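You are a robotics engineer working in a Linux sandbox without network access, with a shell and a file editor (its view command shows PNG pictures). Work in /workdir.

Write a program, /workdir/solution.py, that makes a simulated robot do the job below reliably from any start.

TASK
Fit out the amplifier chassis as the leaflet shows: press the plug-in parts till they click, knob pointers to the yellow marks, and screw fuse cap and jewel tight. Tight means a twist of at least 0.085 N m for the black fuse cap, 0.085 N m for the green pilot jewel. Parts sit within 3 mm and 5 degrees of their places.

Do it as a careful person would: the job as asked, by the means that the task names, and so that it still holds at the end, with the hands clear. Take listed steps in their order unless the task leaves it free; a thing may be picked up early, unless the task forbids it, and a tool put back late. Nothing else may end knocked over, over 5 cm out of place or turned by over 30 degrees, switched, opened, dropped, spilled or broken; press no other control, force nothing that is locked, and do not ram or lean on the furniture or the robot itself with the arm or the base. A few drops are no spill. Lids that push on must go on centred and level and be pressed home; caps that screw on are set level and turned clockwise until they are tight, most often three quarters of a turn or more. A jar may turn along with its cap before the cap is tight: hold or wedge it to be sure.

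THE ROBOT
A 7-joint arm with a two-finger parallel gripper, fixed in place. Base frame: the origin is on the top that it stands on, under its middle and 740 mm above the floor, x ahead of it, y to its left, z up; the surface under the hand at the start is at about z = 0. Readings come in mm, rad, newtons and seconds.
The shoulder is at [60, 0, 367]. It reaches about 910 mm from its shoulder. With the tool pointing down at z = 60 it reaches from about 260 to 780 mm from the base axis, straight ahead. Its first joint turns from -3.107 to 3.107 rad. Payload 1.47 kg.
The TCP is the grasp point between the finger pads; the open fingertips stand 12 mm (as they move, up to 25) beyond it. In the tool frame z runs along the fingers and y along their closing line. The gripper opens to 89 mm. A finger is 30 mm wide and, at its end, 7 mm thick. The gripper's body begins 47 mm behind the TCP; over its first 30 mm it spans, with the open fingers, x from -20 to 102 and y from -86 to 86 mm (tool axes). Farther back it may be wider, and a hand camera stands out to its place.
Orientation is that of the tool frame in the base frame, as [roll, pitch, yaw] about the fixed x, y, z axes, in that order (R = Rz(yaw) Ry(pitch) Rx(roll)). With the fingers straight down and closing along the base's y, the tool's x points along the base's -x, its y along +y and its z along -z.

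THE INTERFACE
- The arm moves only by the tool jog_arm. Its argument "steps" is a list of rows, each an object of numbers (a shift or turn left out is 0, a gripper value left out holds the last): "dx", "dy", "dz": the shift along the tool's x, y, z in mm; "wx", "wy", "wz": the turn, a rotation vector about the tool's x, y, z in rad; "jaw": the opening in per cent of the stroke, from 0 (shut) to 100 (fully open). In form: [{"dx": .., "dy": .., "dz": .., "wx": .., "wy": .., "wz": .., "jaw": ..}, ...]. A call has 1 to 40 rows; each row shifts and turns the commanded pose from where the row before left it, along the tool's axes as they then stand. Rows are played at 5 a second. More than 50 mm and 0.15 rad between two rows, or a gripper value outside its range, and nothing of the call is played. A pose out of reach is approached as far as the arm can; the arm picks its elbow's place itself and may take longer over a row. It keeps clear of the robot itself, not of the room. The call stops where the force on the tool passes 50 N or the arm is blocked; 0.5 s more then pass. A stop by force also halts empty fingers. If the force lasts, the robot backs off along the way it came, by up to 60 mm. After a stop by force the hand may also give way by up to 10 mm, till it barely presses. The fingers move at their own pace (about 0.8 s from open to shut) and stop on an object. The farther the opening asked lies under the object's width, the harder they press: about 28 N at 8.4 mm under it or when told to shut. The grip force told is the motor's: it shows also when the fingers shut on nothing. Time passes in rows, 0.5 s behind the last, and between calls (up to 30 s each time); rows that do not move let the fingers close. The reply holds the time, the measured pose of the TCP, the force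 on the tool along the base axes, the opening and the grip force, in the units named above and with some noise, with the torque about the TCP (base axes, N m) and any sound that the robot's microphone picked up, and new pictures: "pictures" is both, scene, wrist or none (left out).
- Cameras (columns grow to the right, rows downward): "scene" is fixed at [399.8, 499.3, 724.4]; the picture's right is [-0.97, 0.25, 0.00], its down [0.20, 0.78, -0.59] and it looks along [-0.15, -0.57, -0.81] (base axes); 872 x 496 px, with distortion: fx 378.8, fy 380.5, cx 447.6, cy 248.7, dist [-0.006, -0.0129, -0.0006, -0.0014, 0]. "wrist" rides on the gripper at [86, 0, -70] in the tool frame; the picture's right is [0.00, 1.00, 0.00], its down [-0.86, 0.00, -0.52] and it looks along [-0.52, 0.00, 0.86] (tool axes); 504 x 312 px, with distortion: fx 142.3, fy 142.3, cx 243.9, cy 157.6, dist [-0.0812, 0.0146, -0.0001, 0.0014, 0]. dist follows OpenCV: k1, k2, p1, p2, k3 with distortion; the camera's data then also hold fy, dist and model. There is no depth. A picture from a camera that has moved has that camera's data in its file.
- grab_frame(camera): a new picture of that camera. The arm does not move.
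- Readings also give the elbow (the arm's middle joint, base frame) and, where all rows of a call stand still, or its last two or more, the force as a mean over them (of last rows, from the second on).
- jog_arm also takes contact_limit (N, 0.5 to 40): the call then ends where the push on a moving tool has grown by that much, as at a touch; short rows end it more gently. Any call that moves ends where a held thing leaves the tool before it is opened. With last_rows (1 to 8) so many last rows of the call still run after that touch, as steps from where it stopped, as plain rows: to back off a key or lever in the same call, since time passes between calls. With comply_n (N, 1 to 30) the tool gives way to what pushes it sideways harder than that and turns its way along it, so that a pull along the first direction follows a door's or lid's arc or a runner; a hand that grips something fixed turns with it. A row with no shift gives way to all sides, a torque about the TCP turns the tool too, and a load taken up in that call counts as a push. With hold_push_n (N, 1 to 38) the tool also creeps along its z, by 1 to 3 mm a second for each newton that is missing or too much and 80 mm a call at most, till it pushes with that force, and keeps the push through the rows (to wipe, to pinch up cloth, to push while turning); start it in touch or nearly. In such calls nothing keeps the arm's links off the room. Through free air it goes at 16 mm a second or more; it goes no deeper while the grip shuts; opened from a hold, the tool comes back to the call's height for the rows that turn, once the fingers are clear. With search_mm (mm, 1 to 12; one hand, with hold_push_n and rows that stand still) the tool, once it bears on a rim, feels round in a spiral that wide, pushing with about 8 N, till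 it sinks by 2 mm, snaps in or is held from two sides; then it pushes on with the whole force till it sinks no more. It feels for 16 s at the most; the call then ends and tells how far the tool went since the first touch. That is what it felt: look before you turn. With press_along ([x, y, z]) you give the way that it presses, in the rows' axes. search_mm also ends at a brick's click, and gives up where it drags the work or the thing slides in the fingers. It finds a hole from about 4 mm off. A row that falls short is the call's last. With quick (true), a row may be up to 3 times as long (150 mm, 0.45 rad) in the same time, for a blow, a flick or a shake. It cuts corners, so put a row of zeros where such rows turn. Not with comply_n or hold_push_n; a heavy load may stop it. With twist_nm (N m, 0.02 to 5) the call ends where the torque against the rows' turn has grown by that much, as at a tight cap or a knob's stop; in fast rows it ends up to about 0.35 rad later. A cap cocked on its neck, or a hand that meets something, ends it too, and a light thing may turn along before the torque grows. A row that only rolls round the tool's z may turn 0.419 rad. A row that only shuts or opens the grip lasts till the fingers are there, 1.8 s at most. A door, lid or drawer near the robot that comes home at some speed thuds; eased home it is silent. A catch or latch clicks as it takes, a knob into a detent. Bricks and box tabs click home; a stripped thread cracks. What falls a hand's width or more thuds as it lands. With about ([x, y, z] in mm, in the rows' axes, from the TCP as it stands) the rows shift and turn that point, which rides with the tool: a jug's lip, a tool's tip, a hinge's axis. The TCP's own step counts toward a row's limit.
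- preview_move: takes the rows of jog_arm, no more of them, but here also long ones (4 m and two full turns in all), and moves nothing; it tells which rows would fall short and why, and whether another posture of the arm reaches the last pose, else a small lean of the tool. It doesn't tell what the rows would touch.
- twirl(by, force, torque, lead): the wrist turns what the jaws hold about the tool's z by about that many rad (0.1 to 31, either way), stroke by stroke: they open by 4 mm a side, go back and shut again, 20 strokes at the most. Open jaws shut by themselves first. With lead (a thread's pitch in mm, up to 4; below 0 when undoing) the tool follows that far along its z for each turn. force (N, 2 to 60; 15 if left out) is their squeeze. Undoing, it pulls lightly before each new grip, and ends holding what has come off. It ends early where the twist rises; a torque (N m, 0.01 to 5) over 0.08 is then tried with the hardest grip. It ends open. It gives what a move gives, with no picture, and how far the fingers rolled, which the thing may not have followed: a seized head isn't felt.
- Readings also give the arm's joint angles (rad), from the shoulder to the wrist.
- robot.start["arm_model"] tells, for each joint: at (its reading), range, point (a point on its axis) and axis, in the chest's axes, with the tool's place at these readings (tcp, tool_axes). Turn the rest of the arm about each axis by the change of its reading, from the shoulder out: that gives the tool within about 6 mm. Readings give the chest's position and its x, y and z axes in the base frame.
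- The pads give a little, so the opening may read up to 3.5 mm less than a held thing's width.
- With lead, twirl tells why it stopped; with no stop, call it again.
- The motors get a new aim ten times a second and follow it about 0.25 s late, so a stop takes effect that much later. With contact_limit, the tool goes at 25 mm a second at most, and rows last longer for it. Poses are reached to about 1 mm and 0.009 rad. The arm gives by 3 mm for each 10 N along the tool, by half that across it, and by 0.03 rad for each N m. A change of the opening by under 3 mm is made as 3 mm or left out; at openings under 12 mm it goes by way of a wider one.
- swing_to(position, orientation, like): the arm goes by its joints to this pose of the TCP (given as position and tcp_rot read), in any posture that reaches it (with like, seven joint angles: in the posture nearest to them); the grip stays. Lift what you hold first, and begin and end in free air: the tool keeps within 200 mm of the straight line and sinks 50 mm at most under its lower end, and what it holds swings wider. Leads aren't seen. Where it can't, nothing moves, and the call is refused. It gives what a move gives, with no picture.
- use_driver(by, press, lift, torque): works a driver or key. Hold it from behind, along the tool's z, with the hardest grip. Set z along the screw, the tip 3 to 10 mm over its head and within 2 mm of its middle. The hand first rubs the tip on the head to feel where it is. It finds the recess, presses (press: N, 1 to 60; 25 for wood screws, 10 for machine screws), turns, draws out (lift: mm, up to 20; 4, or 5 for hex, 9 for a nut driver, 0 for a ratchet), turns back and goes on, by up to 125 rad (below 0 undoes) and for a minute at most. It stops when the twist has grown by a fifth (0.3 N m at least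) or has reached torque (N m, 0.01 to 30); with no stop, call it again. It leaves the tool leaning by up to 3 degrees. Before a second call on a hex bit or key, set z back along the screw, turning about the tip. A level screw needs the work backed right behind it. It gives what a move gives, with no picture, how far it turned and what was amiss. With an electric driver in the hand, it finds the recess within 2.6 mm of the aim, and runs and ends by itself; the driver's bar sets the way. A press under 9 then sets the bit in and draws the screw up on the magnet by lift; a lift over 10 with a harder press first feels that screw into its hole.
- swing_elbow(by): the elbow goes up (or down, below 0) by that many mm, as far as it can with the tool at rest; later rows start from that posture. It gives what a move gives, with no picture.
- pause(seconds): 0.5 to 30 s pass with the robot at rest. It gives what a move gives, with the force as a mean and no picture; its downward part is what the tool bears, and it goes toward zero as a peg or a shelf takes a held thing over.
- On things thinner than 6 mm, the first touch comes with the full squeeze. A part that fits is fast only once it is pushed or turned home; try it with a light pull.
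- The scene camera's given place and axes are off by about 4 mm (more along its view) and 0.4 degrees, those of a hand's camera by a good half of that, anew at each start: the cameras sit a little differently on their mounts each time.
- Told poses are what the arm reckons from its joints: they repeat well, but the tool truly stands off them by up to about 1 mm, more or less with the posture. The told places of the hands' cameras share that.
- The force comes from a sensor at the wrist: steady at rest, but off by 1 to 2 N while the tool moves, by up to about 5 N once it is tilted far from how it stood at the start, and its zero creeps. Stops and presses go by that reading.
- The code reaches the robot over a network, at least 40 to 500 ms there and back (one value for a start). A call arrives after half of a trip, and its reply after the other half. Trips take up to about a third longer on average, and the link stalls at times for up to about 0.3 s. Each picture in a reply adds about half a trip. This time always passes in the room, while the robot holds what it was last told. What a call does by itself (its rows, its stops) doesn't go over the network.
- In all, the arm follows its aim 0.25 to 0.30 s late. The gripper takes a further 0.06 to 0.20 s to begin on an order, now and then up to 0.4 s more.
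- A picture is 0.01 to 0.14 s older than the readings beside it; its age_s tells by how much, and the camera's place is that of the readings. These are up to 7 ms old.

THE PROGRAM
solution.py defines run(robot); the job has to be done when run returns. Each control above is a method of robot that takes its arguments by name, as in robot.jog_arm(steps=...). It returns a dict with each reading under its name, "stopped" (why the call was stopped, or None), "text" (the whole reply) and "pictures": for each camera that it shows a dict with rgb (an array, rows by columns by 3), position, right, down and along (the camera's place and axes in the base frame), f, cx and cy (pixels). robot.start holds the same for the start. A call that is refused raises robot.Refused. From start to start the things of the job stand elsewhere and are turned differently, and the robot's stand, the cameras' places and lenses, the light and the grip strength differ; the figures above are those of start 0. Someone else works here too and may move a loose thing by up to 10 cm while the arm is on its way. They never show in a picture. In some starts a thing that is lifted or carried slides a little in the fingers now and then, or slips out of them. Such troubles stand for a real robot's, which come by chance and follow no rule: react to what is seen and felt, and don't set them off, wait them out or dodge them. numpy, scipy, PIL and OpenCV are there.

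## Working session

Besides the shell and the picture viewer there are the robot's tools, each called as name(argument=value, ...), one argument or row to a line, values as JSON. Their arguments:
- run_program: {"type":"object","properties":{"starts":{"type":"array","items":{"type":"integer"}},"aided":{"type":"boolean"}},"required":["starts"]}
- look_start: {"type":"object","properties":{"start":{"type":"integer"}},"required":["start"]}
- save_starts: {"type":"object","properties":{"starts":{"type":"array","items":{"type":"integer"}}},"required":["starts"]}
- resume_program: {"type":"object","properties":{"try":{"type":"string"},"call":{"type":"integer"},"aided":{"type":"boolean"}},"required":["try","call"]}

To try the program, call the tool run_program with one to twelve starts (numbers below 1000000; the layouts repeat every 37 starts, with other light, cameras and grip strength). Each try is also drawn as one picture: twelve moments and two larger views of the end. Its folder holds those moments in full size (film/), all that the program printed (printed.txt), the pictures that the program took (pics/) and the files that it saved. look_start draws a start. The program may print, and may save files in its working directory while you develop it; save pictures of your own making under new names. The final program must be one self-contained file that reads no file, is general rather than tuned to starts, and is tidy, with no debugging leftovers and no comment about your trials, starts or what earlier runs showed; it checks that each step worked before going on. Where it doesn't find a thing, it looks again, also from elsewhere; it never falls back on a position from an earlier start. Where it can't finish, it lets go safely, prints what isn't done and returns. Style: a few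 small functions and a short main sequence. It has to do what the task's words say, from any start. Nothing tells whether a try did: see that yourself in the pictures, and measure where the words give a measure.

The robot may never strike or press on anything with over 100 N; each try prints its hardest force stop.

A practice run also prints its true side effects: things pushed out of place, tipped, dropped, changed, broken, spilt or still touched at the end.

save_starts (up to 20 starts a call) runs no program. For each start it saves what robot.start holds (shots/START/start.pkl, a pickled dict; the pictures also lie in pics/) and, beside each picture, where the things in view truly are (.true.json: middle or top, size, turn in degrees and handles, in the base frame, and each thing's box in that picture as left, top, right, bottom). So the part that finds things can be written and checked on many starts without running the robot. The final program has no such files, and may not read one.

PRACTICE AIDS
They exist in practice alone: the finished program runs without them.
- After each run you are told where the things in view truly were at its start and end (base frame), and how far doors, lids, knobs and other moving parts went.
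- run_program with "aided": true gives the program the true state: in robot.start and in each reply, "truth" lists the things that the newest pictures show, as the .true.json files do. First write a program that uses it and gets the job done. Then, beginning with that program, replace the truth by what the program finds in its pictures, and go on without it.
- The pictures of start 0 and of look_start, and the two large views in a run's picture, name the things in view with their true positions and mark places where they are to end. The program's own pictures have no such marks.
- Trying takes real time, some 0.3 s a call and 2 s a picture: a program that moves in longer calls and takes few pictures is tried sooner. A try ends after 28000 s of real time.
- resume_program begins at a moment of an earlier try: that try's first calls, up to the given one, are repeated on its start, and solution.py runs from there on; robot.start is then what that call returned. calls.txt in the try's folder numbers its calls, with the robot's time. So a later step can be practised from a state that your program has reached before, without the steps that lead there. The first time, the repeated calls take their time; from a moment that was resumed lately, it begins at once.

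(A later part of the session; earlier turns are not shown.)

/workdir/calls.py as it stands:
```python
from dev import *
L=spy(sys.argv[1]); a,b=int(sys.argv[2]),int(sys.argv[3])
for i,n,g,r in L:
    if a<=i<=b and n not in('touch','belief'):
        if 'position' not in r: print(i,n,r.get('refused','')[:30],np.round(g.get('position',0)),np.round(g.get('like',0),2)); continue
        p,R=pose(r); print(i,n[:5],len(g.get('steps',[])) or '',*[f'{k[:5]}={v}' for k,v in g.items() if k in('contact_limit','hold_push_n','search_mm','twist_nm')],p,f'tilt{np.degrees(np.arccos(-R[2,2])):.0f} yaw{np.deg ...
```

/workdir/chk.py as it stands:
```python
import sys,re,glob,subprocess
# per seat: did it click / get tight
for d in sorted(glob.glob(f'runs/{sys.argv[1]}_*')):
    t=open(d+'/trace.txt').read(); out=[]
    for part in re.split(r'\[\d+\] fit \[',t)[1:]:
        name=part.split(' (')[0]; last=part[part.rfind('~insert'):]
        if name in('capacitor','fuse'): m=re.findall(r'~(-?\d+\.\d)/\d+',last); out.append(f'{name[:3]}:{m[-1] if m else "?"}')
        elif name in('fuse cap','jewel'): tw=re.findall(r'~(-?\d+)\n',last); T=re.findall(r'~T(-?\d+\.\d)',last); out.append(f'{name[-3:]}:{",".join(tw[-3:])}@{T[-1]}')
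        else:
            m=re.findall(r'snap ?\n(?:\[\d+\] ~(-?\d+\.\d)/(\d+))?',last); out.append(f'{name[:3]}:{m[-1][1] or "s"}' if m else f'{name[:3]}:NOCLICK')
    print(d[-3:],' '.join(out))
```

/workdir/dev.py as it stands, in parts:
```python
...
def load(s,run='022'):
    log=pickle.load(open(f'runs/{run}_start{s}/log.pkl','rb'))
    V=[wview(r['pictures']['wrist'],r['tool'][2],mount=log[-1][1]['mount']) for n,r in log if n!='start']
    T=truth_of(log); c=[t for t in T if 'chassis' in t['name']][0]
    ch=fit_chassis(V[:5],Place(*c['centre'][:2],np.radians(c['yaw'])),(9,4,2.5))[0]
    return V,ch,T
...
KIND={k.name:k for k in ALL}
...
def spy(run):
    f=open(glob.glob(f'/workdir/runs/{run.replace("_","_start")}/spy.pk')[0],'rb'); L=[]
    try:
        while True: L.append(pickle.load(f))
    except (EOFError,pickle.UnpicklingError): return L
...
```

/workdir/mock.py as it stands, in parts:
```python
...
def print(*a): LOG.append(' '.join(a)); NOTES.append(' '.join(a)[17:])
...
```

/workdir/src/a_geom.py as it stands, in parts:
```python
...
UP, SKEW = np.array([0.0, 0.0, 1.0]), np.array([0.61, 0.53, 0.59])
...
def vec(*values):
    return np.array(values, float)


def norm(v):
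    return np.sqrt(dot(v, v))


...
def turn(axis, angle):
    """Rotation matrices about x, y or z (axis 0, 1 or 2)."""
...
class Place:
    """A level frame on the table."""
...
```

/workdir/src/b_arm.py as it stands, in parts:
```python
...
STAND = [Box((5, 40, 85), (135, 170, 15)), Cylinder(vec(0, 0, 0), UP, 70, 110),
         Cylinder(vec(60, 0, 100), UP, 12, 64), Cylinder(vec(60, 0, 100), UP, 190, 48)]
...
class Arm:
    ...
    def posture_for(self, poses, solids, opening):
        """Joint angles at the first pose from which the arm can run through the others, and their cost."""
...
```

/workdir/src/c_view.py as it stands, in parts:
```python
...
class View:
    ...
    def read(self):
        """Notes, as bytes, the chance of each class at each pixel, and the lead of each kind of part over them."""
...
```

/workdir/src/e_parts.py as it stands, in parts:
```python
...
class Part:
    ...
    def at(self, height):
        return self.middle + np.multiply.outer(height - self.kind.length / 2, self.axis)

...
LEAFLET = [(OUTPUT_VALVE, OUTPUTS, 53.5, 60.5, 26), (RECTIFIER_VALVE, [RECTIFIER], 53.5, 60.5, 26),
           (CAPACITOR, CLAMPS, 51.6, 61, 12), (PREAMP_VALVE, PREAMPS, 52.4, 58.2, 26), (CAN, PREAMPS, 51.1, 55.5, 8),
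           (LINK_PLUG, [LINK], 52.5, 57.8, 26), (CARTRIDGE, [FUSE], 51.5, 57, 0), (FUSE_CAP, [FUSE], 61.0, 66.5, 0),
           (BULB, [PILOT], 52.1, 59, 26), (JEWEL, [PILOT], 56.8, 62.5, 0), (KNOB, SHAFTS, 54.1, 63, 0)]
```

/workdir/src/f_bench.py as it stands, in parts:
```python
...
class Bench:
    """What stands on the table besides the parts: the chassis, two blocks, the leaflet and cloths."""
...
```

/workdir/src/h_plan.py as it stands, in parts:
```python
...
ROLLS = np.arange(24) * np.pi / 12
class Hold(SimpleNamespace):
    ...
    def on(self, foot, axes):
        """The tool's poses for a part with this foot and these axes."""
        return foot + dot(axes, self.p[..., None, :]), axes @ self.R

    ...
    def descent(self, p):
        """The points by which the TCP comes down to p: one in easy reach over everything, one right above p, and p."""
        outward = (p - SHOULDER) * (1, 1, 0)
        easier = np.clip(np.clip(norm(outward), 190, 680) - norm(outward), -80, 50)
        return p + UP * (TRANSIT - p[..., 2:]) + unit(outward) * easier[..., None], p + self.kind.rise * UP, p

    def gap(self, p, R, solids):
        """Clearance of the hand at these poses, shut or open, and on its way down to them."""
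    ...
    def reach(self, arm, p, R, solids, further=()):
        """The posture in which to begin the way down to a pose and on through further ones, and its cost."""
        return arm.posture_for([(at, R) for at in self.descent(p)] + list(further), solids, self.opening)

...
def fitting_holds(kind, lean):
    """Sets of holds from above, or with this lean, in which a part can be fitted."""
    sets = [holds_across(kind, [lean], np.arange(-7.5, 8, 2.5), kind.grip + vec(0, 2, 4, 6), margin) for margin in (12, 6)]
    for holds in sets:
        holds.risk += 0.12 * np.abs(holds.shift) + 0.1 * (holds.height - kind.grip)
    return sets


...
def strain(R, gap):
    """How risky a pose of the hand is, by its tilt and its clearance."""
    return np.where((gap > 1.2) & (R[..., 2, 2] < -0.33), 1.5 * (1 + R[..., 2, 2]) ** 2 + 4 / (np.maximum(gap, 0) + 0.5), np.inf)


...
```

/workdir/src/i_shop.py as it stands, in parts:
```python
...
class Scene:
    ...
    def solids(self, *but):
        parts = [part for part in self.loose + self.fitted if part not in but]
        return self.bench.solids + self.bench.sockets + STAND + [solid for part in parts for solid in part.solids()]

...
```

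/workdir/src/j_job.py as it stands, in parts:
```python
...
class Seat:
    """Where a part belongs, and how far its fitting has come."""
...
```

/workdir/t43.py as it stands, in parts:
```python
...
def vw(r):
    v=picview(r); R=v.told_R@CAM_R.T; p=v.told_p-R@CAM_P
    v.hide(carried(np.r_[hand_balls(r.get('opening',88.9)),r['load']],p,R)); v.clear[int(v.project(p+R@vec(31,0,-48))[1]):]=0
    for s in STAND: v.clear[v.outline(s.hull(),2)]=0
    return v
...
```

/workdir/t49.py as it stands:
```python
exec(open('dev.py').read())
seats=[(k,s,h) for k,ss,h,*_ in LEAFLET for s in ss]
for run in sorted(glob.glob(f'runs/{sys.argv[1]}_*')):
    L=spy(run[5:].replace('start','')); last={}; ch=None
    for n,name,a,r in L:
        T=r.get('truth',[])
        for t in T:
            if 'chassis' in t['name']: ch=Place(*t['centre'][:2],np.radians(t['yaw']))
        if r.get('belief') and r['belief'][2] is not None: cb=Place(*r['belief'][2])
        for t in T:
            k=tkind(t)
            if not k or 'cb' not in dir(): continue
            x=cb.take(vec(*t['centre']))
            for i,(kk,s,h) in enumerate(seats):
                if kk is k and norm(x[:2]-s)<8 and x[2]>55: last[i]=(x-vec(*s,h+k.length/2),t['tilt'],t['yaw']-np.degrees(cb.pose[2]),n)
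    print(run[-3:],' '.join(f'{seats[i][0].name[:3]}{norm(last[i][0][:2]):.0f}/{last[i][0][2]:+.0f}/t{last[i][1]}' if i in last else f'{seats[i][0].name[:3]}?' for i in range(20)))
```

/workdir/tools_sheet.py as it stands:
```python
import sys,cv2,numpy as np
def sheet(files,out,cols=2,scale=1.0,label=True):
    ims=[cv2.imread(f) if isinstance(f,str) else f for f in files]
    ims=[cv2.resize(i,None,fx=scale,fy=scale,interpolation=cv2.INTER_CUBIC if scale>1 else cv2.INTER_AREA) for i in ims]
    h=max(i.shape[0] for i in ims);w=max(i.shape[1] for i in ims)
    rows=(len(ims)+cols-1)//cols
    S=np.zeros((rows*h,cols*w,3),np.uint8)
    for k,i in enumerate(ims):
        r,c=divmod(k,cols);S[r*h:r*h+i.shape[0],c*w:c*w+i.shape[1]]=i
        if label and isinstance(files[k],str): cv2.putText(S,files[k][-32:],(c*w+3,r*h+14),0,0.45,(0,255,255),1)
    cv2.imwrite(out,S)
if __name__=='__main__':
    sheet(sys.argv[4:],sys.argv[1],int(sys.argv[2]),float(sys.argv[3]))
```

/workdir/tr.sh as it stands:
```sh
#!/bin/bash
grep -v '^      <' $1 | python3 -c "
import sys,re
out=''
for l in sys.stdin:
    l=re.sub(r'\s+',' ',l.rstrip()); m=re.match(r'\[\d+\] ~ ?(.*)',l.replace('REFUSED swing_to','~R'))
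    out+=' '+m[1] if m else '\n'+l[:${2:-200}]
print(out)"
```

```bash
cd /workdir && export OMP_NUM_THREADS=1 OPENBLAS_NUM_THREADS=1 && cat mock.py | head -70; ls runs/038_start183 runs/038_start183/film | head -30
```

```text
# kinematic stand-in for the robot, with oracle perception: tests planning and routing only
import sys,collections,copy
exec(open('/workdir/dev.py').read())
START=pickle.load(open(sorted(glob.glob('shots/*/start.pkl'))[0],'rb'))
STAT=collections.Counter(); LOG=[]
class Mock:
    class Refused(Exception): pass
    def __init__(s):
        s.start=START; s.q=vec(*START['joint angles']); s.lim=np.array(START['arm_model']['range']).T; s.open=88.9; s.width=0; s.n=0
    def reply(s):
        p,R,_=forward(s.q); s.n+=1
        return {'joint angles':s.q.tolist(),'position':p.tolist(),'tcp_rot':Rotation.from_matrix(R).as_euler('xyz').tolist(),'opening':s.open,'contact_force':[0,0,0],'ft_torque':[0,0,0],'stopped':None,'text':s.text}
    def jog_arm(s,steps,about=None,**o):
        p,R,_=forward(s.q); s.text=''; c=vec(*(about or (0,0,0)))
        for r in steps:
            if 'jaw' in r: s.open=max(r['jaw']*.889,s.width)
            if 'dx' not in r: continue
            R2=R@rotation(vec(r['wx'],r['wy'],r['wz'])); p=p+R@(c+vec(r['dx'],r['dy'],r['dz']))-R2@c; R=R2
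            for _ in range(8):
                p1,R1,_=forward(s.q); e=np.r_[(p-p1)/300,rotvec(R@R1.T)]
                if norm(e)<5e-4: break
                J=jacobian(s.q); w=np.clip(np.minimum(s.q-s.lim[0],s.lim[1]-s.q)/.3,.02,1)
                dq=w*(J.T@np.linalg.solve((J*w)@J.T+1e-4*np.eye(6),e)); s.q=np.clip(s.q+dq*min(1,.3/norm(dq)),s.lim[0]+.02,s.lim[1]-.02)
            else:
                if norm(e)>.01: s.text='out of reach'; STAT['short']+=1; break
        return s.reply()
    def swing_to(s,like,**o): STAT['legs']+=1; STAT['rad']+=norm(s.q-like); s.q=vec(*like); s.text=''; return s.reply()
def world(s): return pickle.load(open(f'data/{s}_bench.pk','rb')),labs(s)[0]
class View:
    mount=np.zeros(6)
    def __init__(s,pic=None):
        if pic: s.told_p=vec(*pic['position']); s.told_R=vec(pic['right'],pic['down'],pic['along']).T
class Search:
    def __init__(s,views,bench,known=()): s.known=known; STAT['1view']+=len(views)<2
    def find(s,kind,count,area):
        P=[p for p in TRUE if p.kind is kind and p not in s.known and norm((area-p.middle)[:,:2]).min()<8]
        return sorted(P,key=lambda p:norm((area.mean(0)-p.middle)[:2]))[:count]
rough_chassis=lambda v:BENCH.chassis
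fit_chassis=lambda v,*a,**k:(BENCH.chassis,30)
_Bench=Bench
Scene.mask=lambda s,v:v; Scene.snap=lambda s:View(); Scene.shows=lambda *a:True
PTR=[]
def _ptr(s,v,top): return PTR.pop() if PTR else 0.
Scene.pointer=_ptr
def wrapf(cls,name):
    def deco(g): f=getattr(cls,name); setattr(cls,name,lambda *a,**k:g(f,*a,**k))
    return deco
@wrapf(Job,'take')
def _(f,j,part,hold,p,R):
    j.arm.robot.width=hold.width; 
    LOG.append(f'take {part.kind.name} {part.middle.round()} tilt{np.degrees(np.arccos(-R[2,2])):.0f}')
    try: f(j,part,hold,p,R)
    finally:
        if j.taken: TRUE.remove(part)
    STAT['takes']+=1
    if DROP and CHANCE.random()<DROP: drop(j,part)
def scatter(j,kind,near,sd):
    for _ in range(999):
        a=heading(CHANCE.uniform(0,7))*np.sin(kind.tilt)+UP*np.cos(kind.tilt); m=near*(1,1,0)+sd*CHANCE.normal(size=3)*(1,1,0); x=BENCH.chassis.take(m)
        lv=float(BENCH.level(m)); new=Part(kind,m+UP*(kind.drop(a)+(lv if lv in(0,18,52) else 999)),a)
        if abs(x[0])<600 and -200<x[1]<200 and new.middle[2]<99 and clearance(new.balls()+(0,0,1,0),j.scene.solids())>-1: return new
def drop(j,part):
    new=scatter(j,part.kind,part.middle+CHANCE.random()*(BENCH.chassis.at(0,0,0)-part.middle),50); TRUE.append(new); STAT['drops']+=1
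    LOG.append(f'drop {new.middle.round()} {BENCH.chassis.take(new.middle).round()}'); j.arm.robot.width=0; j.arm.robot.open=0; raise Trouble('dropped')
@wrapf(Job,'put')
def _(f,j,part,*a,**k):
    try: f(j,part,*a,**k)
    finally:
        if not j.taken: TRUE.append(part)
@wrapf(Job,'let_go')
runs/038_start183:
calls.txt
film
film.png
pics
printed.txt
solution.py
spy.pk
trace.txt

runs/038_start183/film:
00_0s.png
01_113s.png
02_305s.png
03_785s.png
04_1196s.png
05_1818s.png
06_2488s.png
07_3228s.png
08_3972s.png
09_4892s.png
10_6022s.png
11_7088s.png
```

View /workdir/runs/038_start183/film.png

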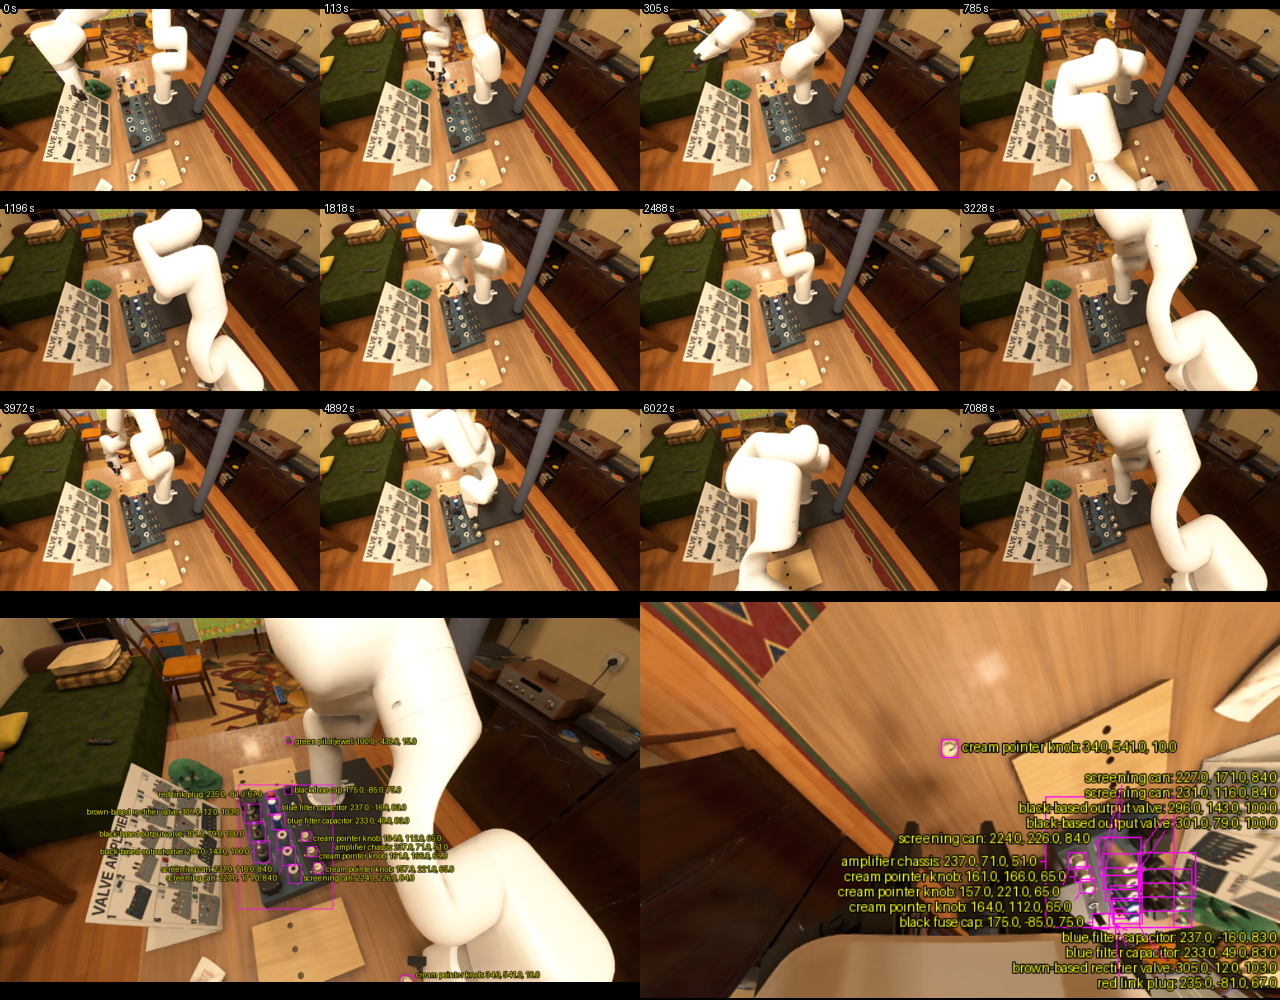

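```bash
cd /workdir && export OMP_NUM_THREADS=1 OPENBLAS_NUM_THREADS=1 && sed -n 70,120p mock.py; ./tr.sh runs/038_start183/trace.txt 200 | sed 's/ v0.0//g' | grep " insert" | cut -c1-260 | tail -7; cat > t74.py <<'E'
exec(open('t43.py').read().split("if __name__")[0])
L=spy('038_183'); k=[i for i,x in enumerate(L) if x[1]=='belief'][0]; G=[x[3] for x in L[:k] if x[1]=='grab_frame']
V=[vw(dict(r,mount=G[-1]['mount'])) for r in G]; ch=Place(*L[k][3]['belief'][2]); B=Bench(V,ch)
pickle.dump(B,open('data/72_bench.pk','wb'))
P=[Part(KIND[n],m,a) for n,m,a,s in L[k][3]['belief'][0]]
pickle.dump(dict(parts=[(p.kind.name,p.middle,p.axis,None) for p in P]),open('data/72_labels.pkl','wb'))
E
ls data/72* ; python3 t74.py
```

```text
@wrapf(Job,'let_go')
def _(f,j): j.arm.robot.width=0; f(j)
def _touch(j,p,R): j.arm.go(p,R); return 0.
Job.touch_down=_touch
def _bear(j,most,p,R): j.arm.clicked=most>20
Job.bear_down=_bear
@wrapf(Job,'grip')
def _(f,j,*a): j.arm.robot.width=j.way_out[0].width; f(j,*a); j.arm.robot.width=0
@wrapf(Job,'align')
def _(f,j,*a): PTR[:]=[1.,-2.]; f(j,*a)
def _screw(j,seat):
    st=j.come_to_turn(seat,-2.); j.grip(seat,st); j.arm.roll(st.angle,st.centre,.08); j.release(); j.grip(seat,st); j.release(); j.come_away(); j.feel_top(seat); j.come_away()
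Job.screw=_screw
@wrapf(Arm,'route')
def _(f,arm,goal,solids):
    t=time.time(); r=f(arm,goal,solids); STAT['routes']+=1; STAT['troute']+=time.time()-t
    if not r: STAT['noroute']+=1; FAIL.append((arm.q,goal,solids,arm.opening,arm.load))
    return r
@wrapf(Arm,'retreat')
def _(f,arm): STAT['retreat']+=1; f(arm)
FAIL=[]; DROP=float(os.environ.get('DROP',0)); _print=print
def print(*a): LOG.append(' '.join(a)); NOTES.append(' '.join(a)[17:])
def sim(s,seed=0):
    global BENCH,TRUE,Bench,CHANCE,NOTES,JOB
    Bench=_Bench; BENCH,TRUE=world(s); Bench=lambda *a:BENCH; CHANCE=np.random.default_rng(seed); STAT.clear(); NOTES=[]; LOG.clear(); t=time.time()
    for p in TRUE:
        if p.axis[2]>.98: p.axis=UP
    r=Mock(); JOB=j=Job(r); bad=[]
    for x in j.seats:
        if not j.fit(x): bad.append(x.kind.name); break
    _print(s%37,f'{time.time()-t:.0f}s calls {r.n}',{k:round(float(v)) for k,v in STAT.items() if v},'FAILED' if bad else '',*bad,*[f'\n     {n}x {k}' for k,n in collections.Counter(NOTES).items() if 'dropped' not in k],flush=True)
    if bad and DROP: _print('      ',[l for l in LOG if l.startswith('drop')][-1:])
if __name__=='__main__':
    for s in (STARTS[int(sys.argv[1])::2] if len(sys.argv)==2 else map(int,sys.argv[2:])): sim(s,int(os.environ.get('SEED',0)))
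    pickle.dump(FAIL,open(f'data/fail{sys.argv[1]}.pk','wb'))
[577] take <link plug [ 205.7 -173.3 23.5] up s0.66> (lean -0 w24.0 o36 s0.0 h13 r1.4) [ 205.7 -173.3 48.9] tilt0 insert sh0.0 T6.6 search 3 [ 0. 1.7 -2.2] 0.1/8 0.0/18 snap -2.2/17(d1.8)
[607] take <fuse [ 146.2 -172.7 21. ] up s0.41> (lean -7 w6.4 o18 s0.0 h24 r1.9) [ 145.3 -175.6 53. ] tilt7 insert sh0.0 T18.2 search 3 [ -2.1 -1.4 -18.1] press T0.6 0.3/7 0.2/12 0.1/17
[643] take <fuse cap [ 205.4 -286.4 32. ] up s0.52> (lean -7 w20.6 o33 s0.0 h12 r1.4) [ 202.4 -286.9 54.8] tilt7 insert R R sh0.0 T3.9 screw sh0.0 stroke-1.20 tilt7 F6 F6 F5 F5 F7 F4 F5 F4 F6 F7 F5 F5 F6 F4 F8 F2 STOP tighten 3 2 4 2 4 4 -0 10 10 12 7 7 7 7 9 
[800] take <pilot bulb [ 146.2 -229.4 18. ] up s0.27> (lean -30 w10.7 o23 s7.5 h20 r5.5) [ 141.7 -231.6 47.5] tilt30 insert sh0.0 T7.5 search 3 [-0.1 -1.7 -0.2] 0.0/7 -0.2/14 -0.6/20 -0.7/24 press T2.9 2.4/7 2.3/11 2.0/18 1.7/25 snap 0.9/29
[1683] take <knob [ 88.6 428.9 9.5] up s0.78> (lean -0 w22.5 o40 s0.0 h6 r1.1) [ 88.6 428.9 31. ] tilt0 insert ptr-44.3 sh0.0 T13.7 search 3 [ 1. -0.4 -11.8] align sh0.0 stroke1.20 tilt0 ptr-60.9 F4 ptr-5.0 ptr-4.0 F1 ptr0.7 ptr-2.4 press T2.3 2.1/6 1.9/13 1.8
[1746] take <knob [206.6 447.8 27.5] up s0.65> (lean -0 w22.5 o40 s0.0 h6 r1.4) [206.6 447.8 49. ] tilt0 insert ptr-30.8 R R R sh0.4 T14.2 search 3 [ 1.5 -1.6 -12.8] align sh0.0 stroke0.70 tilt22 ptr145.9 F5 ptr99.7 F4 ptr57.0 F5 ptr13.8 F5 ptr1.5 ptr2.4 F4 pt
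[1864] take <knob [ 22.9 478.9 9.5] up s0.74> (lean -0 w22.5 o40 s0.0 h6 r1.1) [ 22.9 478.9 31. ] tilt0 insert ptr-176.7 R R R sh0.3 T13.7 search 3 [ 0.6 -1.1 -13. ] align sh0.1 stroke0.70 tilt0 ptr63.3 F5 ptr26.2 F4 ptr1.6 ptr0.1 press T0.9 0.7/8 0.5/18 snap ls: cannot access 'data/72*': No such file or directory
```

```bash
cd /workdir && export OMP_NUM_THREADS=1 OPENBLAS_NUM_THREADS=1 && cat > t75.py <<'E'
exec(open('dev.py').read())
START=pickle.load(open(sorted(glob.glob('shots/*/start.pkl'))[0],'rb'))
arm=Arm(SimpleNamespace(start=START)); B=pickle.load(open('data/72_bench.pk','rb')); ch=B.chassis
seats=[Seat(k,s,*h) for k,ss,*h in LEAFLET for s in ss]
def solids_before(n): return B.solids+B.sockets+STAND+[x for s in seats[:n] for x in Part(s.kind,ch.at(*s.socket,s.home)+UP*s.kind.length/2).solids()]
if __name__=='__main__':
  for n in (15,19):
    s=seats[n]; foot=ch.at(*s.socket,s.home); solids=solids_before(n); print(s.kind.name,foot)
    for lean in (0,-7,7,-14,14,-22,22,-30,30,-38,38,-46,46):
        out=''
        for holds in fitting_holds(s.kind,lean):
            if not len(holds.p): continue
            p,R=holds.on(foot,turn(2,ROLLS[:,None])); gap=holds.gap(p,R,solids); risk=strain(R,gap)
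            for row,i in enumerate(risk.argmin(1)):
                if risk[row,i]==np.inf: out+='.'; continue
                c=holds.reach(arm,p[row,i],R[row,i],solids)[1]
                c2=arm.posture_for([(x,R[row,i]) for x in holds.descent(p[row,i])[1:]],solids,holds.opening)[1]
                out+=str(int(c)) if c<np.inf else 'x' if c2==np.inf else 't'
            out+=' '
        print(f'{lean:4d}',out)
E
python3 t75.py
```

```text
jewel [171.44 -17.55  56.8 ]
   0 ..xx.....xxxxxxx........ ..xxx...xxxxxxxxx...x... 
  -7 ..xx.....xxxxxxx........ ..xx....xxxxxxxxx....... 
   7 ..xx.....x....xx.....x.. ..xxx....x....xx....xx.. 
 -14 ........xxxxx.xxx....... ........xxxxx.xxx....... 
  14 ..xxx...............xx.. ..xxx...............xx.. 
 -22 .........332..xx........ ........x332..xxx....... 
  22 xxxx.................xxx xxxxx...............xxxx 
 -30 .........3....33........ .........3....33........ 
  30 xxxx.................xxx xxxx.................xxx 
 -38 ........................ ........................ 
  38 ..x...................xx ..x...................xx 
 -46 ........................ ........................ 
  46 ........................ ........................ 
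knob [166.48  57.28  54.1 ]
   0 ..........xxxxx.......xx .........xxxxxxx.....xxx 
  -7 .........xxxxxxx......xx .........xxxxxxx......xx 
   7 ..........xxx.x......xxx ..........xxx.x......xxx 
 -14 .........xx...33........ .........xx...33......x. 
  14 x....................xxx x.........x..........xxx 
 -22 .........3.............. .........3.............. 
  22 xxx..................txx xxx..................txx 
 -30 ........................ ........................ 
  30 xxx...................xx xxx...................xx 
 -38 ........................ ........................ 
  38 ........................ ........................ 
 -46 ........................ ........................ 
  46 ........................ ........................ 
```

```bash
cd /workdir && export OMP_NUM_THREADS=1 OPENBLAS_NUM_THREADS=1 && grep -n "limit" runs/038_start200/trace.txt | cut -c1-200; grep -n "!!" runs/038_start{197,203}/trace.txt | grep -v link; python3 chk.py 038 | cut -c1-260; python3 t49.py 038
```

```text
125:[387] ~search 3 [-1.4  1.  -1.1]  stopped in row 8: the force on the tool passed its limit at 50 N (the 
runs/038_start197/trace.txt:421:[1469] !! take the fingers didn't get the knob
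runs/038_start203/trace.txt:49:[125] !! take the arm stopped in row 6: the held thing left the tool; the commanded pose is now the measured one
runs/038_start203/trace.txt:442:[1262] !! make_room the hand can't get at the knob
183 out1/+0/t0 out1/+0/t0 rec1/+0/t0 cap1/+0/t0 cap1/+0/t0 pre1/+1/t1 pre1/+1/t0 pre1/+1/t1 scr1/+1/t0 scr1/+1/t0 scr1/+1/t0 lin? fus1/+0/t0 fus? pil? jew? kno2/+1/t0 kno2/+1/t0 kno1/+1/t0 kno?
197 out1/+0/t0 out1/+0/t0 rec1/+0/t0 cap1/+0/t0 cap1/+0/t0 pre0/+1/t1 pre1/+1/t0 pre1/+1/t0 scr0/+1/t0 scr1/+1/t0 scr1/+1/t0 lin? fus1/+0/t0 fus? pil? jew? kno2/+1/t0 kno2/+1/t0 kno1/+1/t0 kno1/+1/t0
198 out1/+0/t0 out1/+0/t0 rec1/+0/t0 cap1/+0/t0 cap1/+0/t0 pre1/+1/t0 pre1/+1/t0 pre2/+1/t0 scr1/+1/t0 scr1/+1/t0 scr1/+1/t0 lin? fus1/+0/t0 fus? pil? jew? kno? kno2/+1/t0 kno1/+1/t0 kno2/+1/t0
199 out1/+0/t0 out1/+0/t0 rec1/+0/t0 cap1/+0/t0 cap0/+0/t0 pre0/+1/t0 pre1/+1/t0 pre0/+1/t1 scr0/+1/t0 scr1/+1/t0 scr1/+1/t0 lin? fus2/+0/t0 fus? pil? jew? kno1/+1/t0 kno1/+1/t0 kno1/+1/t0 kno1/+1/t0
200 out1/+0/t0 out1/+0/t0 rec1/+0/t0 cap1/+0/t0 cap1/+0/t0 pre1/+1/t0 pre1/+1/t1 pre1/+1/t0 scr1/+1/t0 scr1/+1/t0 scr1/+1/t0 lin? fus1/+0/t0 fus? pil? jew? kno2/+1/t0 kno? kno2/+1/t0 kno2/+1/t0
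201 out2/+0/t0 out2/+0/t0 rec2/+0/t0 cap3/+0/t0 cap2/+0/t0 pre2/+1/t0 pre2/+1/t0 pre2/+2/t0 scr2/+1/t0 scr2/+1/t0 scr2/+1/t0 lin? fus3/+0/t0 fus? pil? jew? kno2/+1/t0 kno2/+1/t0 kno? kno2/+1/t0
202 out1/+0/t0 out1/+0/t0 rec1/+0/t0 cap1/+0/t0 cap1/+0/t0 pre1/+1/t0 pre1/+1/t0 pre1/+1/t0 scr1/+1/t0 scr1/+1/t0 scr1/+1/t0 lin? fus2/+0/t0 fus? pil? jew? kno0/+1/t0 kno0/+1/t0 kno0/+1/t0 kno0/+1/t0
203 out1/+0/t0 out2/+0/t0 rec2/+0/t0 cap1/+0/t0 cap1/+0/t0 pre1/+1/t0 pre2/+1/t1 pre1/+1/t1 scr1/+1/t0 scr2/+1/t0 scr1/+1/t0 lin? fus1/+0/t0 fus? pil? jew? kno2/+1/t0 kno3/+1/t0 kno3/+1/t0 kno2/+1/t0
204 out1/+0/t0 out1/+0/t0 rec1/+0/t0 cap1/+0/t0 cap0/+0/t0 pre0/+1/t0 pre1/+1/t0 pre1/+1/t0 scr0/+1/t0 scr1/+1/t0 scr1/+1/t0 lin? fus1/+0/t0 fus? pil? jew? kno1/+1/t0 kno1/+1/t0 kno1/+1/t0 kno1/+1/t0
205 out1/+0/t0 out1/+0/t0 rec1/+0/t0 cap1/+0/t0 cap0/+0/t0 pre1/+1/t0 pre1/+1/t1 pre1/+1/t0 scr1/+1/t0 scr0/+1/t0 scr1/+1/t0 lin? fus2/+0/t0 fus? pil? jew? kno0/+1/t0 kno0/+1/t0 kno0/+1/t0 kno1/+1/t0
206 out1/+0/t0 out0/+0/t0 rec0/+0/t0 cap0/+0/t0 cap0/+0/t0 pre0/+1/t0 pre1/+1/t0 pre0/+1/t0 scr0/+1/t0 scr1/+1/t0 scr0/+1/t0 lin? fus1/+0/t0 fus? pil? jew? kno1/+1/t0 kno2/+1/t0 kno1/+1/t0 kno1/+1/t0
207 out0/+0/t0 out0/+0/t0 rec0/+0/t0 cap1/+0/t0 cap0/+0/t0 pre0/+1/t0 pre1/+1/t0 pre1/+1/t0 scr0/+1/t0 scr1/+1/t0 scr1/+1/t0 lin? fus1/+0/t0 fus? pil? jew? kno1/+1/t0 kno1/+1/t0 kno? kno1/+1/t0Traceback (most recent call last):
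  File "/workdir/chk.py", line 8, in <module>
    elif name in('fuse cap','jewel'): tw=re.findall(r'~(-?\d+)\n',last); T=re.findall(r'~T(-?\d+\.\d)',last); out.append(f'{name[-3:]}:{",".join(tw[-3:])}@{T[-1]}')
                                                                                                                                                            ~^^^^
IndexError: list index out of range
```

```bash
cd /workdir && export OMP_NUM_THREADS=1 OPENBLAS_NUM_THREADS=1 && sed -i 's/@{T\[-1\]}/@{T[-1:]}/' chk.py && python3 chk.py 038 | cut -c1-260; sed -n 118,135p runs/038_start200/trace.txt | cut -c1-150; python3 calls.py 038_200 384 396 | cut -c1-170; grep -h "~search" runs/03[578]_*/trace.txt | sed 's/.*\]//' | cut -c1-75 | sort | uniq -c | sort -rn; ./tr.sh runs/038_start197/trace.txt | grep -B3 -A4 "didn't get the knob" | cut -c1-200;  ./tr.sh runs/038_start203/trace.txt | grep -B3 -A6 "can't get at the knob" | cut -c1-200
```

```text
183 out:16 out:13 rec:17 cap:0.4 cap:0.3 pre:10 pre:7 pre:s scr:22 scr:27 scr:24 lin:17 fus:0.1 cap:9,16,26@['0.3'] pil:29 wel:@[] kno:26 kno:23 kno:23 kno:NOCLICK
197 out:15 out:14 rec:15 cap:0.4 cap:0.3 pre:10 pre:12 pre:7 scr:32 scr:30 scr:23 lin:NOCLICK fus:-0.6 cap:12,13,13@['0.1'] pil:16 wel:12,15,13@['0.4'] kno:32 kno:21 kno:26 kno:38
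198 out:13 out:12 rec:10 cap:0.5 cap:0.6 pre:14 pre:10 pre:10 scr:32 scr:23 scr:23 lin:NOCLICK fus:-1.1 cap:5,25,11@['-0.7'] pil:s wel:15,14,17@['2.0'] kno:24 kno:24 kno:27 kno:NOCLICK
199 out:13 out:14 rec:10 cap:0.2 cap:0.0 pre:13 pre:8 pre:11 scr:17 scr:33 scr:29 lin:s fus:-0.1 cap:10,14,16@['0.2'] pil:24 wel:14,12,14@['0.4'] kno:18 kno:37 kno:22 kno:22
200 out:15 out:13 rec:17 cap:0.8 cap:0.7 pre:9 pre:13 pre:10 scr:30 scr:35 scr:17 lin:s fus:-0.2 cap:15,12,15@['0.1'] pil:s wel:12,14,14@['0.8'] kno:27 kno:15 kno:29 kno:31
201 out:13 out:13 rec:15 cap:0.6 cap:0.3 pre:12 pre:s pre:10 scr:29 scr:s scr:23 lin:s fus:-0.5 cap:8,11,20@['-0.3'] pil:s wel:11,15,16@['0.3'] kno:23 kno:18 kno:30 kno:32
202 out:13 out:12 rec:13 cap:0.3 cap:0.2 pre:s pre:6 pre:9 scr:17 scr:23 scr:28 lin:NOCLICK fus:-0.6 cap:13,9,17@['0.1'] pil:24 wel:13,12,16@['0.4'] kno:31 kno:30 kno:34 kno:17
203 out:17 out:11 rec:12 cap:0.6 cap:0.4 pre:12 pre:s pre:10 scr:21 scr:30 scr:22 lin:16 fus:-0.1 cap:14,13,11@['0.3'] pil:18 wel:12,12,15@['2.6'] kno:23 kno:25 kno:27 kno:20
204 out:15 out:12 rec:20 cap:0.1 cap:0.2 pre:8 pre:9 pre:11 scr:30 scr:32 scr:34 lin:17 fus:0.0 cap:10,16,16@['0.1'] pil:15 wel:13,14,14@['0.5'] kno:29 kno:23 kno:25 kno:29
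205 out:15 out:12 rec:18 cap:0.2 cap:0.2 pre:13 pre:s pre:11 scr:32 scr:24 scr:s lin:s fus:0.2 cap:14,15,13@['0.3'] pil:24 wel:14,11,15@['0.7'] kno:22 kno:29 kno:26 kno:22
206 out:20 out:12 rec:14 cap:0.4 cap:0.4 pre:8 pre:7 pre:7 scr:24 scr:17 scr:30 lin:16 fus:0.1 cap:16,10,14@['0.4'] pil:30 wel:13,13,14@['0.8'] kno:24 kno:25 kno:24 kno:32
207 out:17 out:19 rec:13 cap:0.2 cap:0.3 pre:7 pre:10 pre:11 scr:26 scr:s scr:s lin:18 fus:0.4 cap:6,12,21@['0.2'] pil:18 wel:15,11,16@['0.6'] kno:24 kno:30 kno:32 kno:24
[358] put <preamp valve [ 78.3 419.9  29.5] up s1.00 v0.0> (lean 54 w21.0 o33 s0.0 h20 r1.1) [ 98.5 419.9  34.6] tilt54
[361] ~T0.3
[371] examine <preamp valve [ 74.7 418.6  29.5] up s0.63 v0.0>
[371] take <preamp valve [ 74.7 418.6  29.5] up s0.63 v0.0> (lean -0 w21.0 o33 s0.0 h24 r0.7) [ 74.7 418.6  49. ] tilt0
[381] ~insert
[385] ~sh0.3
[386] ~T7.9
[387] ~search 3 [-1.4  1.  -1.1]  stopped in row 8: the force on the tool passed its limit at 50 N (the 
[391] ~SIDE0
[394] ~T7.9
[395] ~search 3 [-1.2  1.  -2.2]  
[396] ~0.2/9
[397] ~-0.8/13
[398] ~ snap 
[398] ~-3.6/10(d1.5)
[402] fit [screening can (-155, -2)]
[453] survey [268.227, 180.105, 4.714] [1.0, 335.0, 55.0] 12 
      <screening can [332.  673.   14.4] [0.73, 0.68, 0.0] s0.77 v0.0> 
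384 grab_frame  0 0
385 jog_a 2 [266.5 224.7 143.1] tilt0 yaw150 F [0.2, 0.4, 0.4] op 20.9  
386 jog_a 31 conta=2.5 [266.6 225.5 108.9] tilt0 yaw150 F [0.2, 0.4, 0.7] op 20.9 stopped in row 26: the force on the tool changed by as much  
387 jog_a 8 searc=3 hold_=11 [264.9 226.7 107.6] tilt0 yaw150 F [1.8, -0.3, 1.2] op 20.9 stopped in row 8: the force on the tool passed its limit at  
388 jog_a 2 [265.2 226.4 110. ] tilt1 yaw150 F [0.5, 0.5, 0.2] op 20.9  
389 jog_a 7 conta=3.5 [266.8 230.2 109.6] tilt1 yaw150 F [0.5, 0.4, 0.4] op 20.9  
390 jog_a 14 conta=3.5 [263.2 223.1 109.6] tilt1 yaw150 F [0.3, 0.3, 0.3] op 20.9  
391 jog_a 5 [265.3 226.6 108.2] tilt0 yaw150 F [1.5, 1.0, 2.3] op 20.9  
392 jog_a 8 conta=6 [265.3 226.5 121.7] tilt0 yaw150 F [0.4, 0.2, 0.3] op 20.9  
393 jog_a 2 [264.  226.1 121.7] tilt0 yaw150 F [0.4, 0.5, 0.3] op 20.9  
394 jog_a 17 conta=2.5 [264.3 226.7 108.9] tilt0 yaw150 F [1.1, 0.7, 1.6] op 20.9 stopped in row 12: the force on the tool changed by as much  
395 jog_a 8 searc=3 hold_=11 [263.2 227.6 104.7] tilt2 yaw150 F [0.8, 0.0, 2.1] op 20.9 stopped in row 8: it sank and bears again, or is held from t 
396 jog_a 3 [264.  227.1 104.9] tilt1 yaw150 F [1.5, 0.1, 8.9] op 20.9  
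    548   
     37  snap 
      1  snap stopped in row 8: the force on the tool passed its limit at 82 N (the
      1   stopped in row 8: the force on the tool passed its limit at 50 N (the 
      1   stopped in row 7: the force on the tool passed its limit at 50 N (the 
[1456] fit [knob (-100, -70)]
[1462] examine <knob [254.6 547.2 27.5] up s0.70 v0.0>
[1462] take <knob [254.6 547.2 27.5] up s0.70 v0.0> (lean -0 w22.5 o40 s0.0 h6 r1.1) [254.6 547.2 49. ] tilt0
[1469] !! take the fingers didn't get the knob
[1483] examine <knob [197.8 540.4 27.5] up s0.68 v0.0>
[1490] examine <knob [247.5 416.9 27.5] up s0.74 v0.0>
[1490] take <knob [247.5 416.9 27.5] up s0.74 v0.0> (lean -0 w22.5 o40 s0.0 h6 r1.1) [247.5 416.9 49. ] tilt0 insert ptr156.0 sh0.8 T14.8 search 3 [ 2.7 -1.1 -12.7] align sh0.8 stroke2.00 tilt0 ptr78.
[1545] fit [knob (-45, -70)]
[1249] fit [knob (10, -70)]
[1262] examine <knob [185.2 293.6 12.7] [-0.36, -0.76, -0.54] s0.54 v0.0>
[1262] make_room <knob [185.2 293.6 12.7] [-0.36, -0.76, -0.54] s0.54 v0.0>
[1262] !! make_room the hand can't get at the knob
[1268] examine <knob [185.2 292.8 15.6] [0.08, -0.98, -0.16] s0.58 v0.0>
[1268] take <knob [185.2 292.8 15.6] [0.08, -0.98, -0.16] s0.58 v0.0> (lean 130 w28.0 o40 s5.0 h15 r3.7) [184.7 298.7 40.9] tilt31
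[1279] put <knob [ 224.6 -420.6 12.8] [-0.99, 0.0, -0.16] s1.00 v0.0> (lean 130 w28.0 o40 s5.0 h15 r3.7) [ 230.8 -420.6 38.1] tilt31 T2.4
[1293] examine <knob [ 225.7 -420.4 12.8] [-0.99, 0.03, -0.16] s0.74 v0.0>
[1293] take <knob [ 225.7 -420.4 12.8] [-0.99, 0.03, -0.16] s0.74 v0.0> (lean 90 w22.5 o40 s-5.0 h21 r2.3) [ 211.1 -419.9 30.7] tilt9
[1303] put <knob [ 104.7 -415.5 9.5] up s1.00 v0.0> (lean 90 w22.5 o40 s-5.0 h21 r2.3) [ 117.7 -415.5 33.7] tilt64 T0.6
```

```bash
cd /workdir && export OMP_NUM_THREADS=1 OPENBLAS_NUM_THREADS=1 && python3 - <<'E'
exec(open('dev.py').read())
import re
for d in sorted(glob.glob('runs/03[578]_*')):
    t=open(d+'/trace.txt').read(); ms=[(int(m[1]),m[2],t[:m.start()].rsplit('fit [',1)[1][:6]) for m in re.finditer(r'\[(\d+)\] ~SIDE(\d)',t)]
    if not ms: continue
    L={x[0]:x for x in spy(d[5:].replace('start','')) if x[1]=='jog_arm'}
    for n,v,k in ms:
        a,b=L[n-2][3],L[n-1][3]; print(d[-3:],n,k,v,int(bool(a['stopped'])),int(bool(b['stopped'])),f"{norm(vec(*a['position'])-b['position']):.1f}",end=' | ')
E
```

```text
135 257 preamp 1 1 1 0.8 | 135 341 preamp 1 0 1 3.4 | 136 367 preamp 1 1 1 0.5 | 143 648 link p 1 1 1 0.4 | 144 297 preamp 1 1 1 0.4 | 144 617 link p 1 1 1 0.8 | 185 742 fuse c 1 1 1 0.8 | 186 579 link p 1 1 1 0.3 | 188 287 preamp 1 1 1 0.6 | 189 422 preamp 0 0 0 8.7 | 192 413 preamp 1 1 0 4.3 | 194 379 preamp 1 1 1 0.5 | 194 463 preamp 1 1 1 0.9 | 195 112 output 1 1 1 0.4 | 197 637 link p 1 1 1 0.5 | 200 391 preamp 0 0 0 8.0 | 202 583 link p 1 1 0 3.5 | 203 455 preamp 1 1 1 0.3 | 203 683 link p 1 1 1 0.8 | 207 743 link p 1 1 1 0.1 | 
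```

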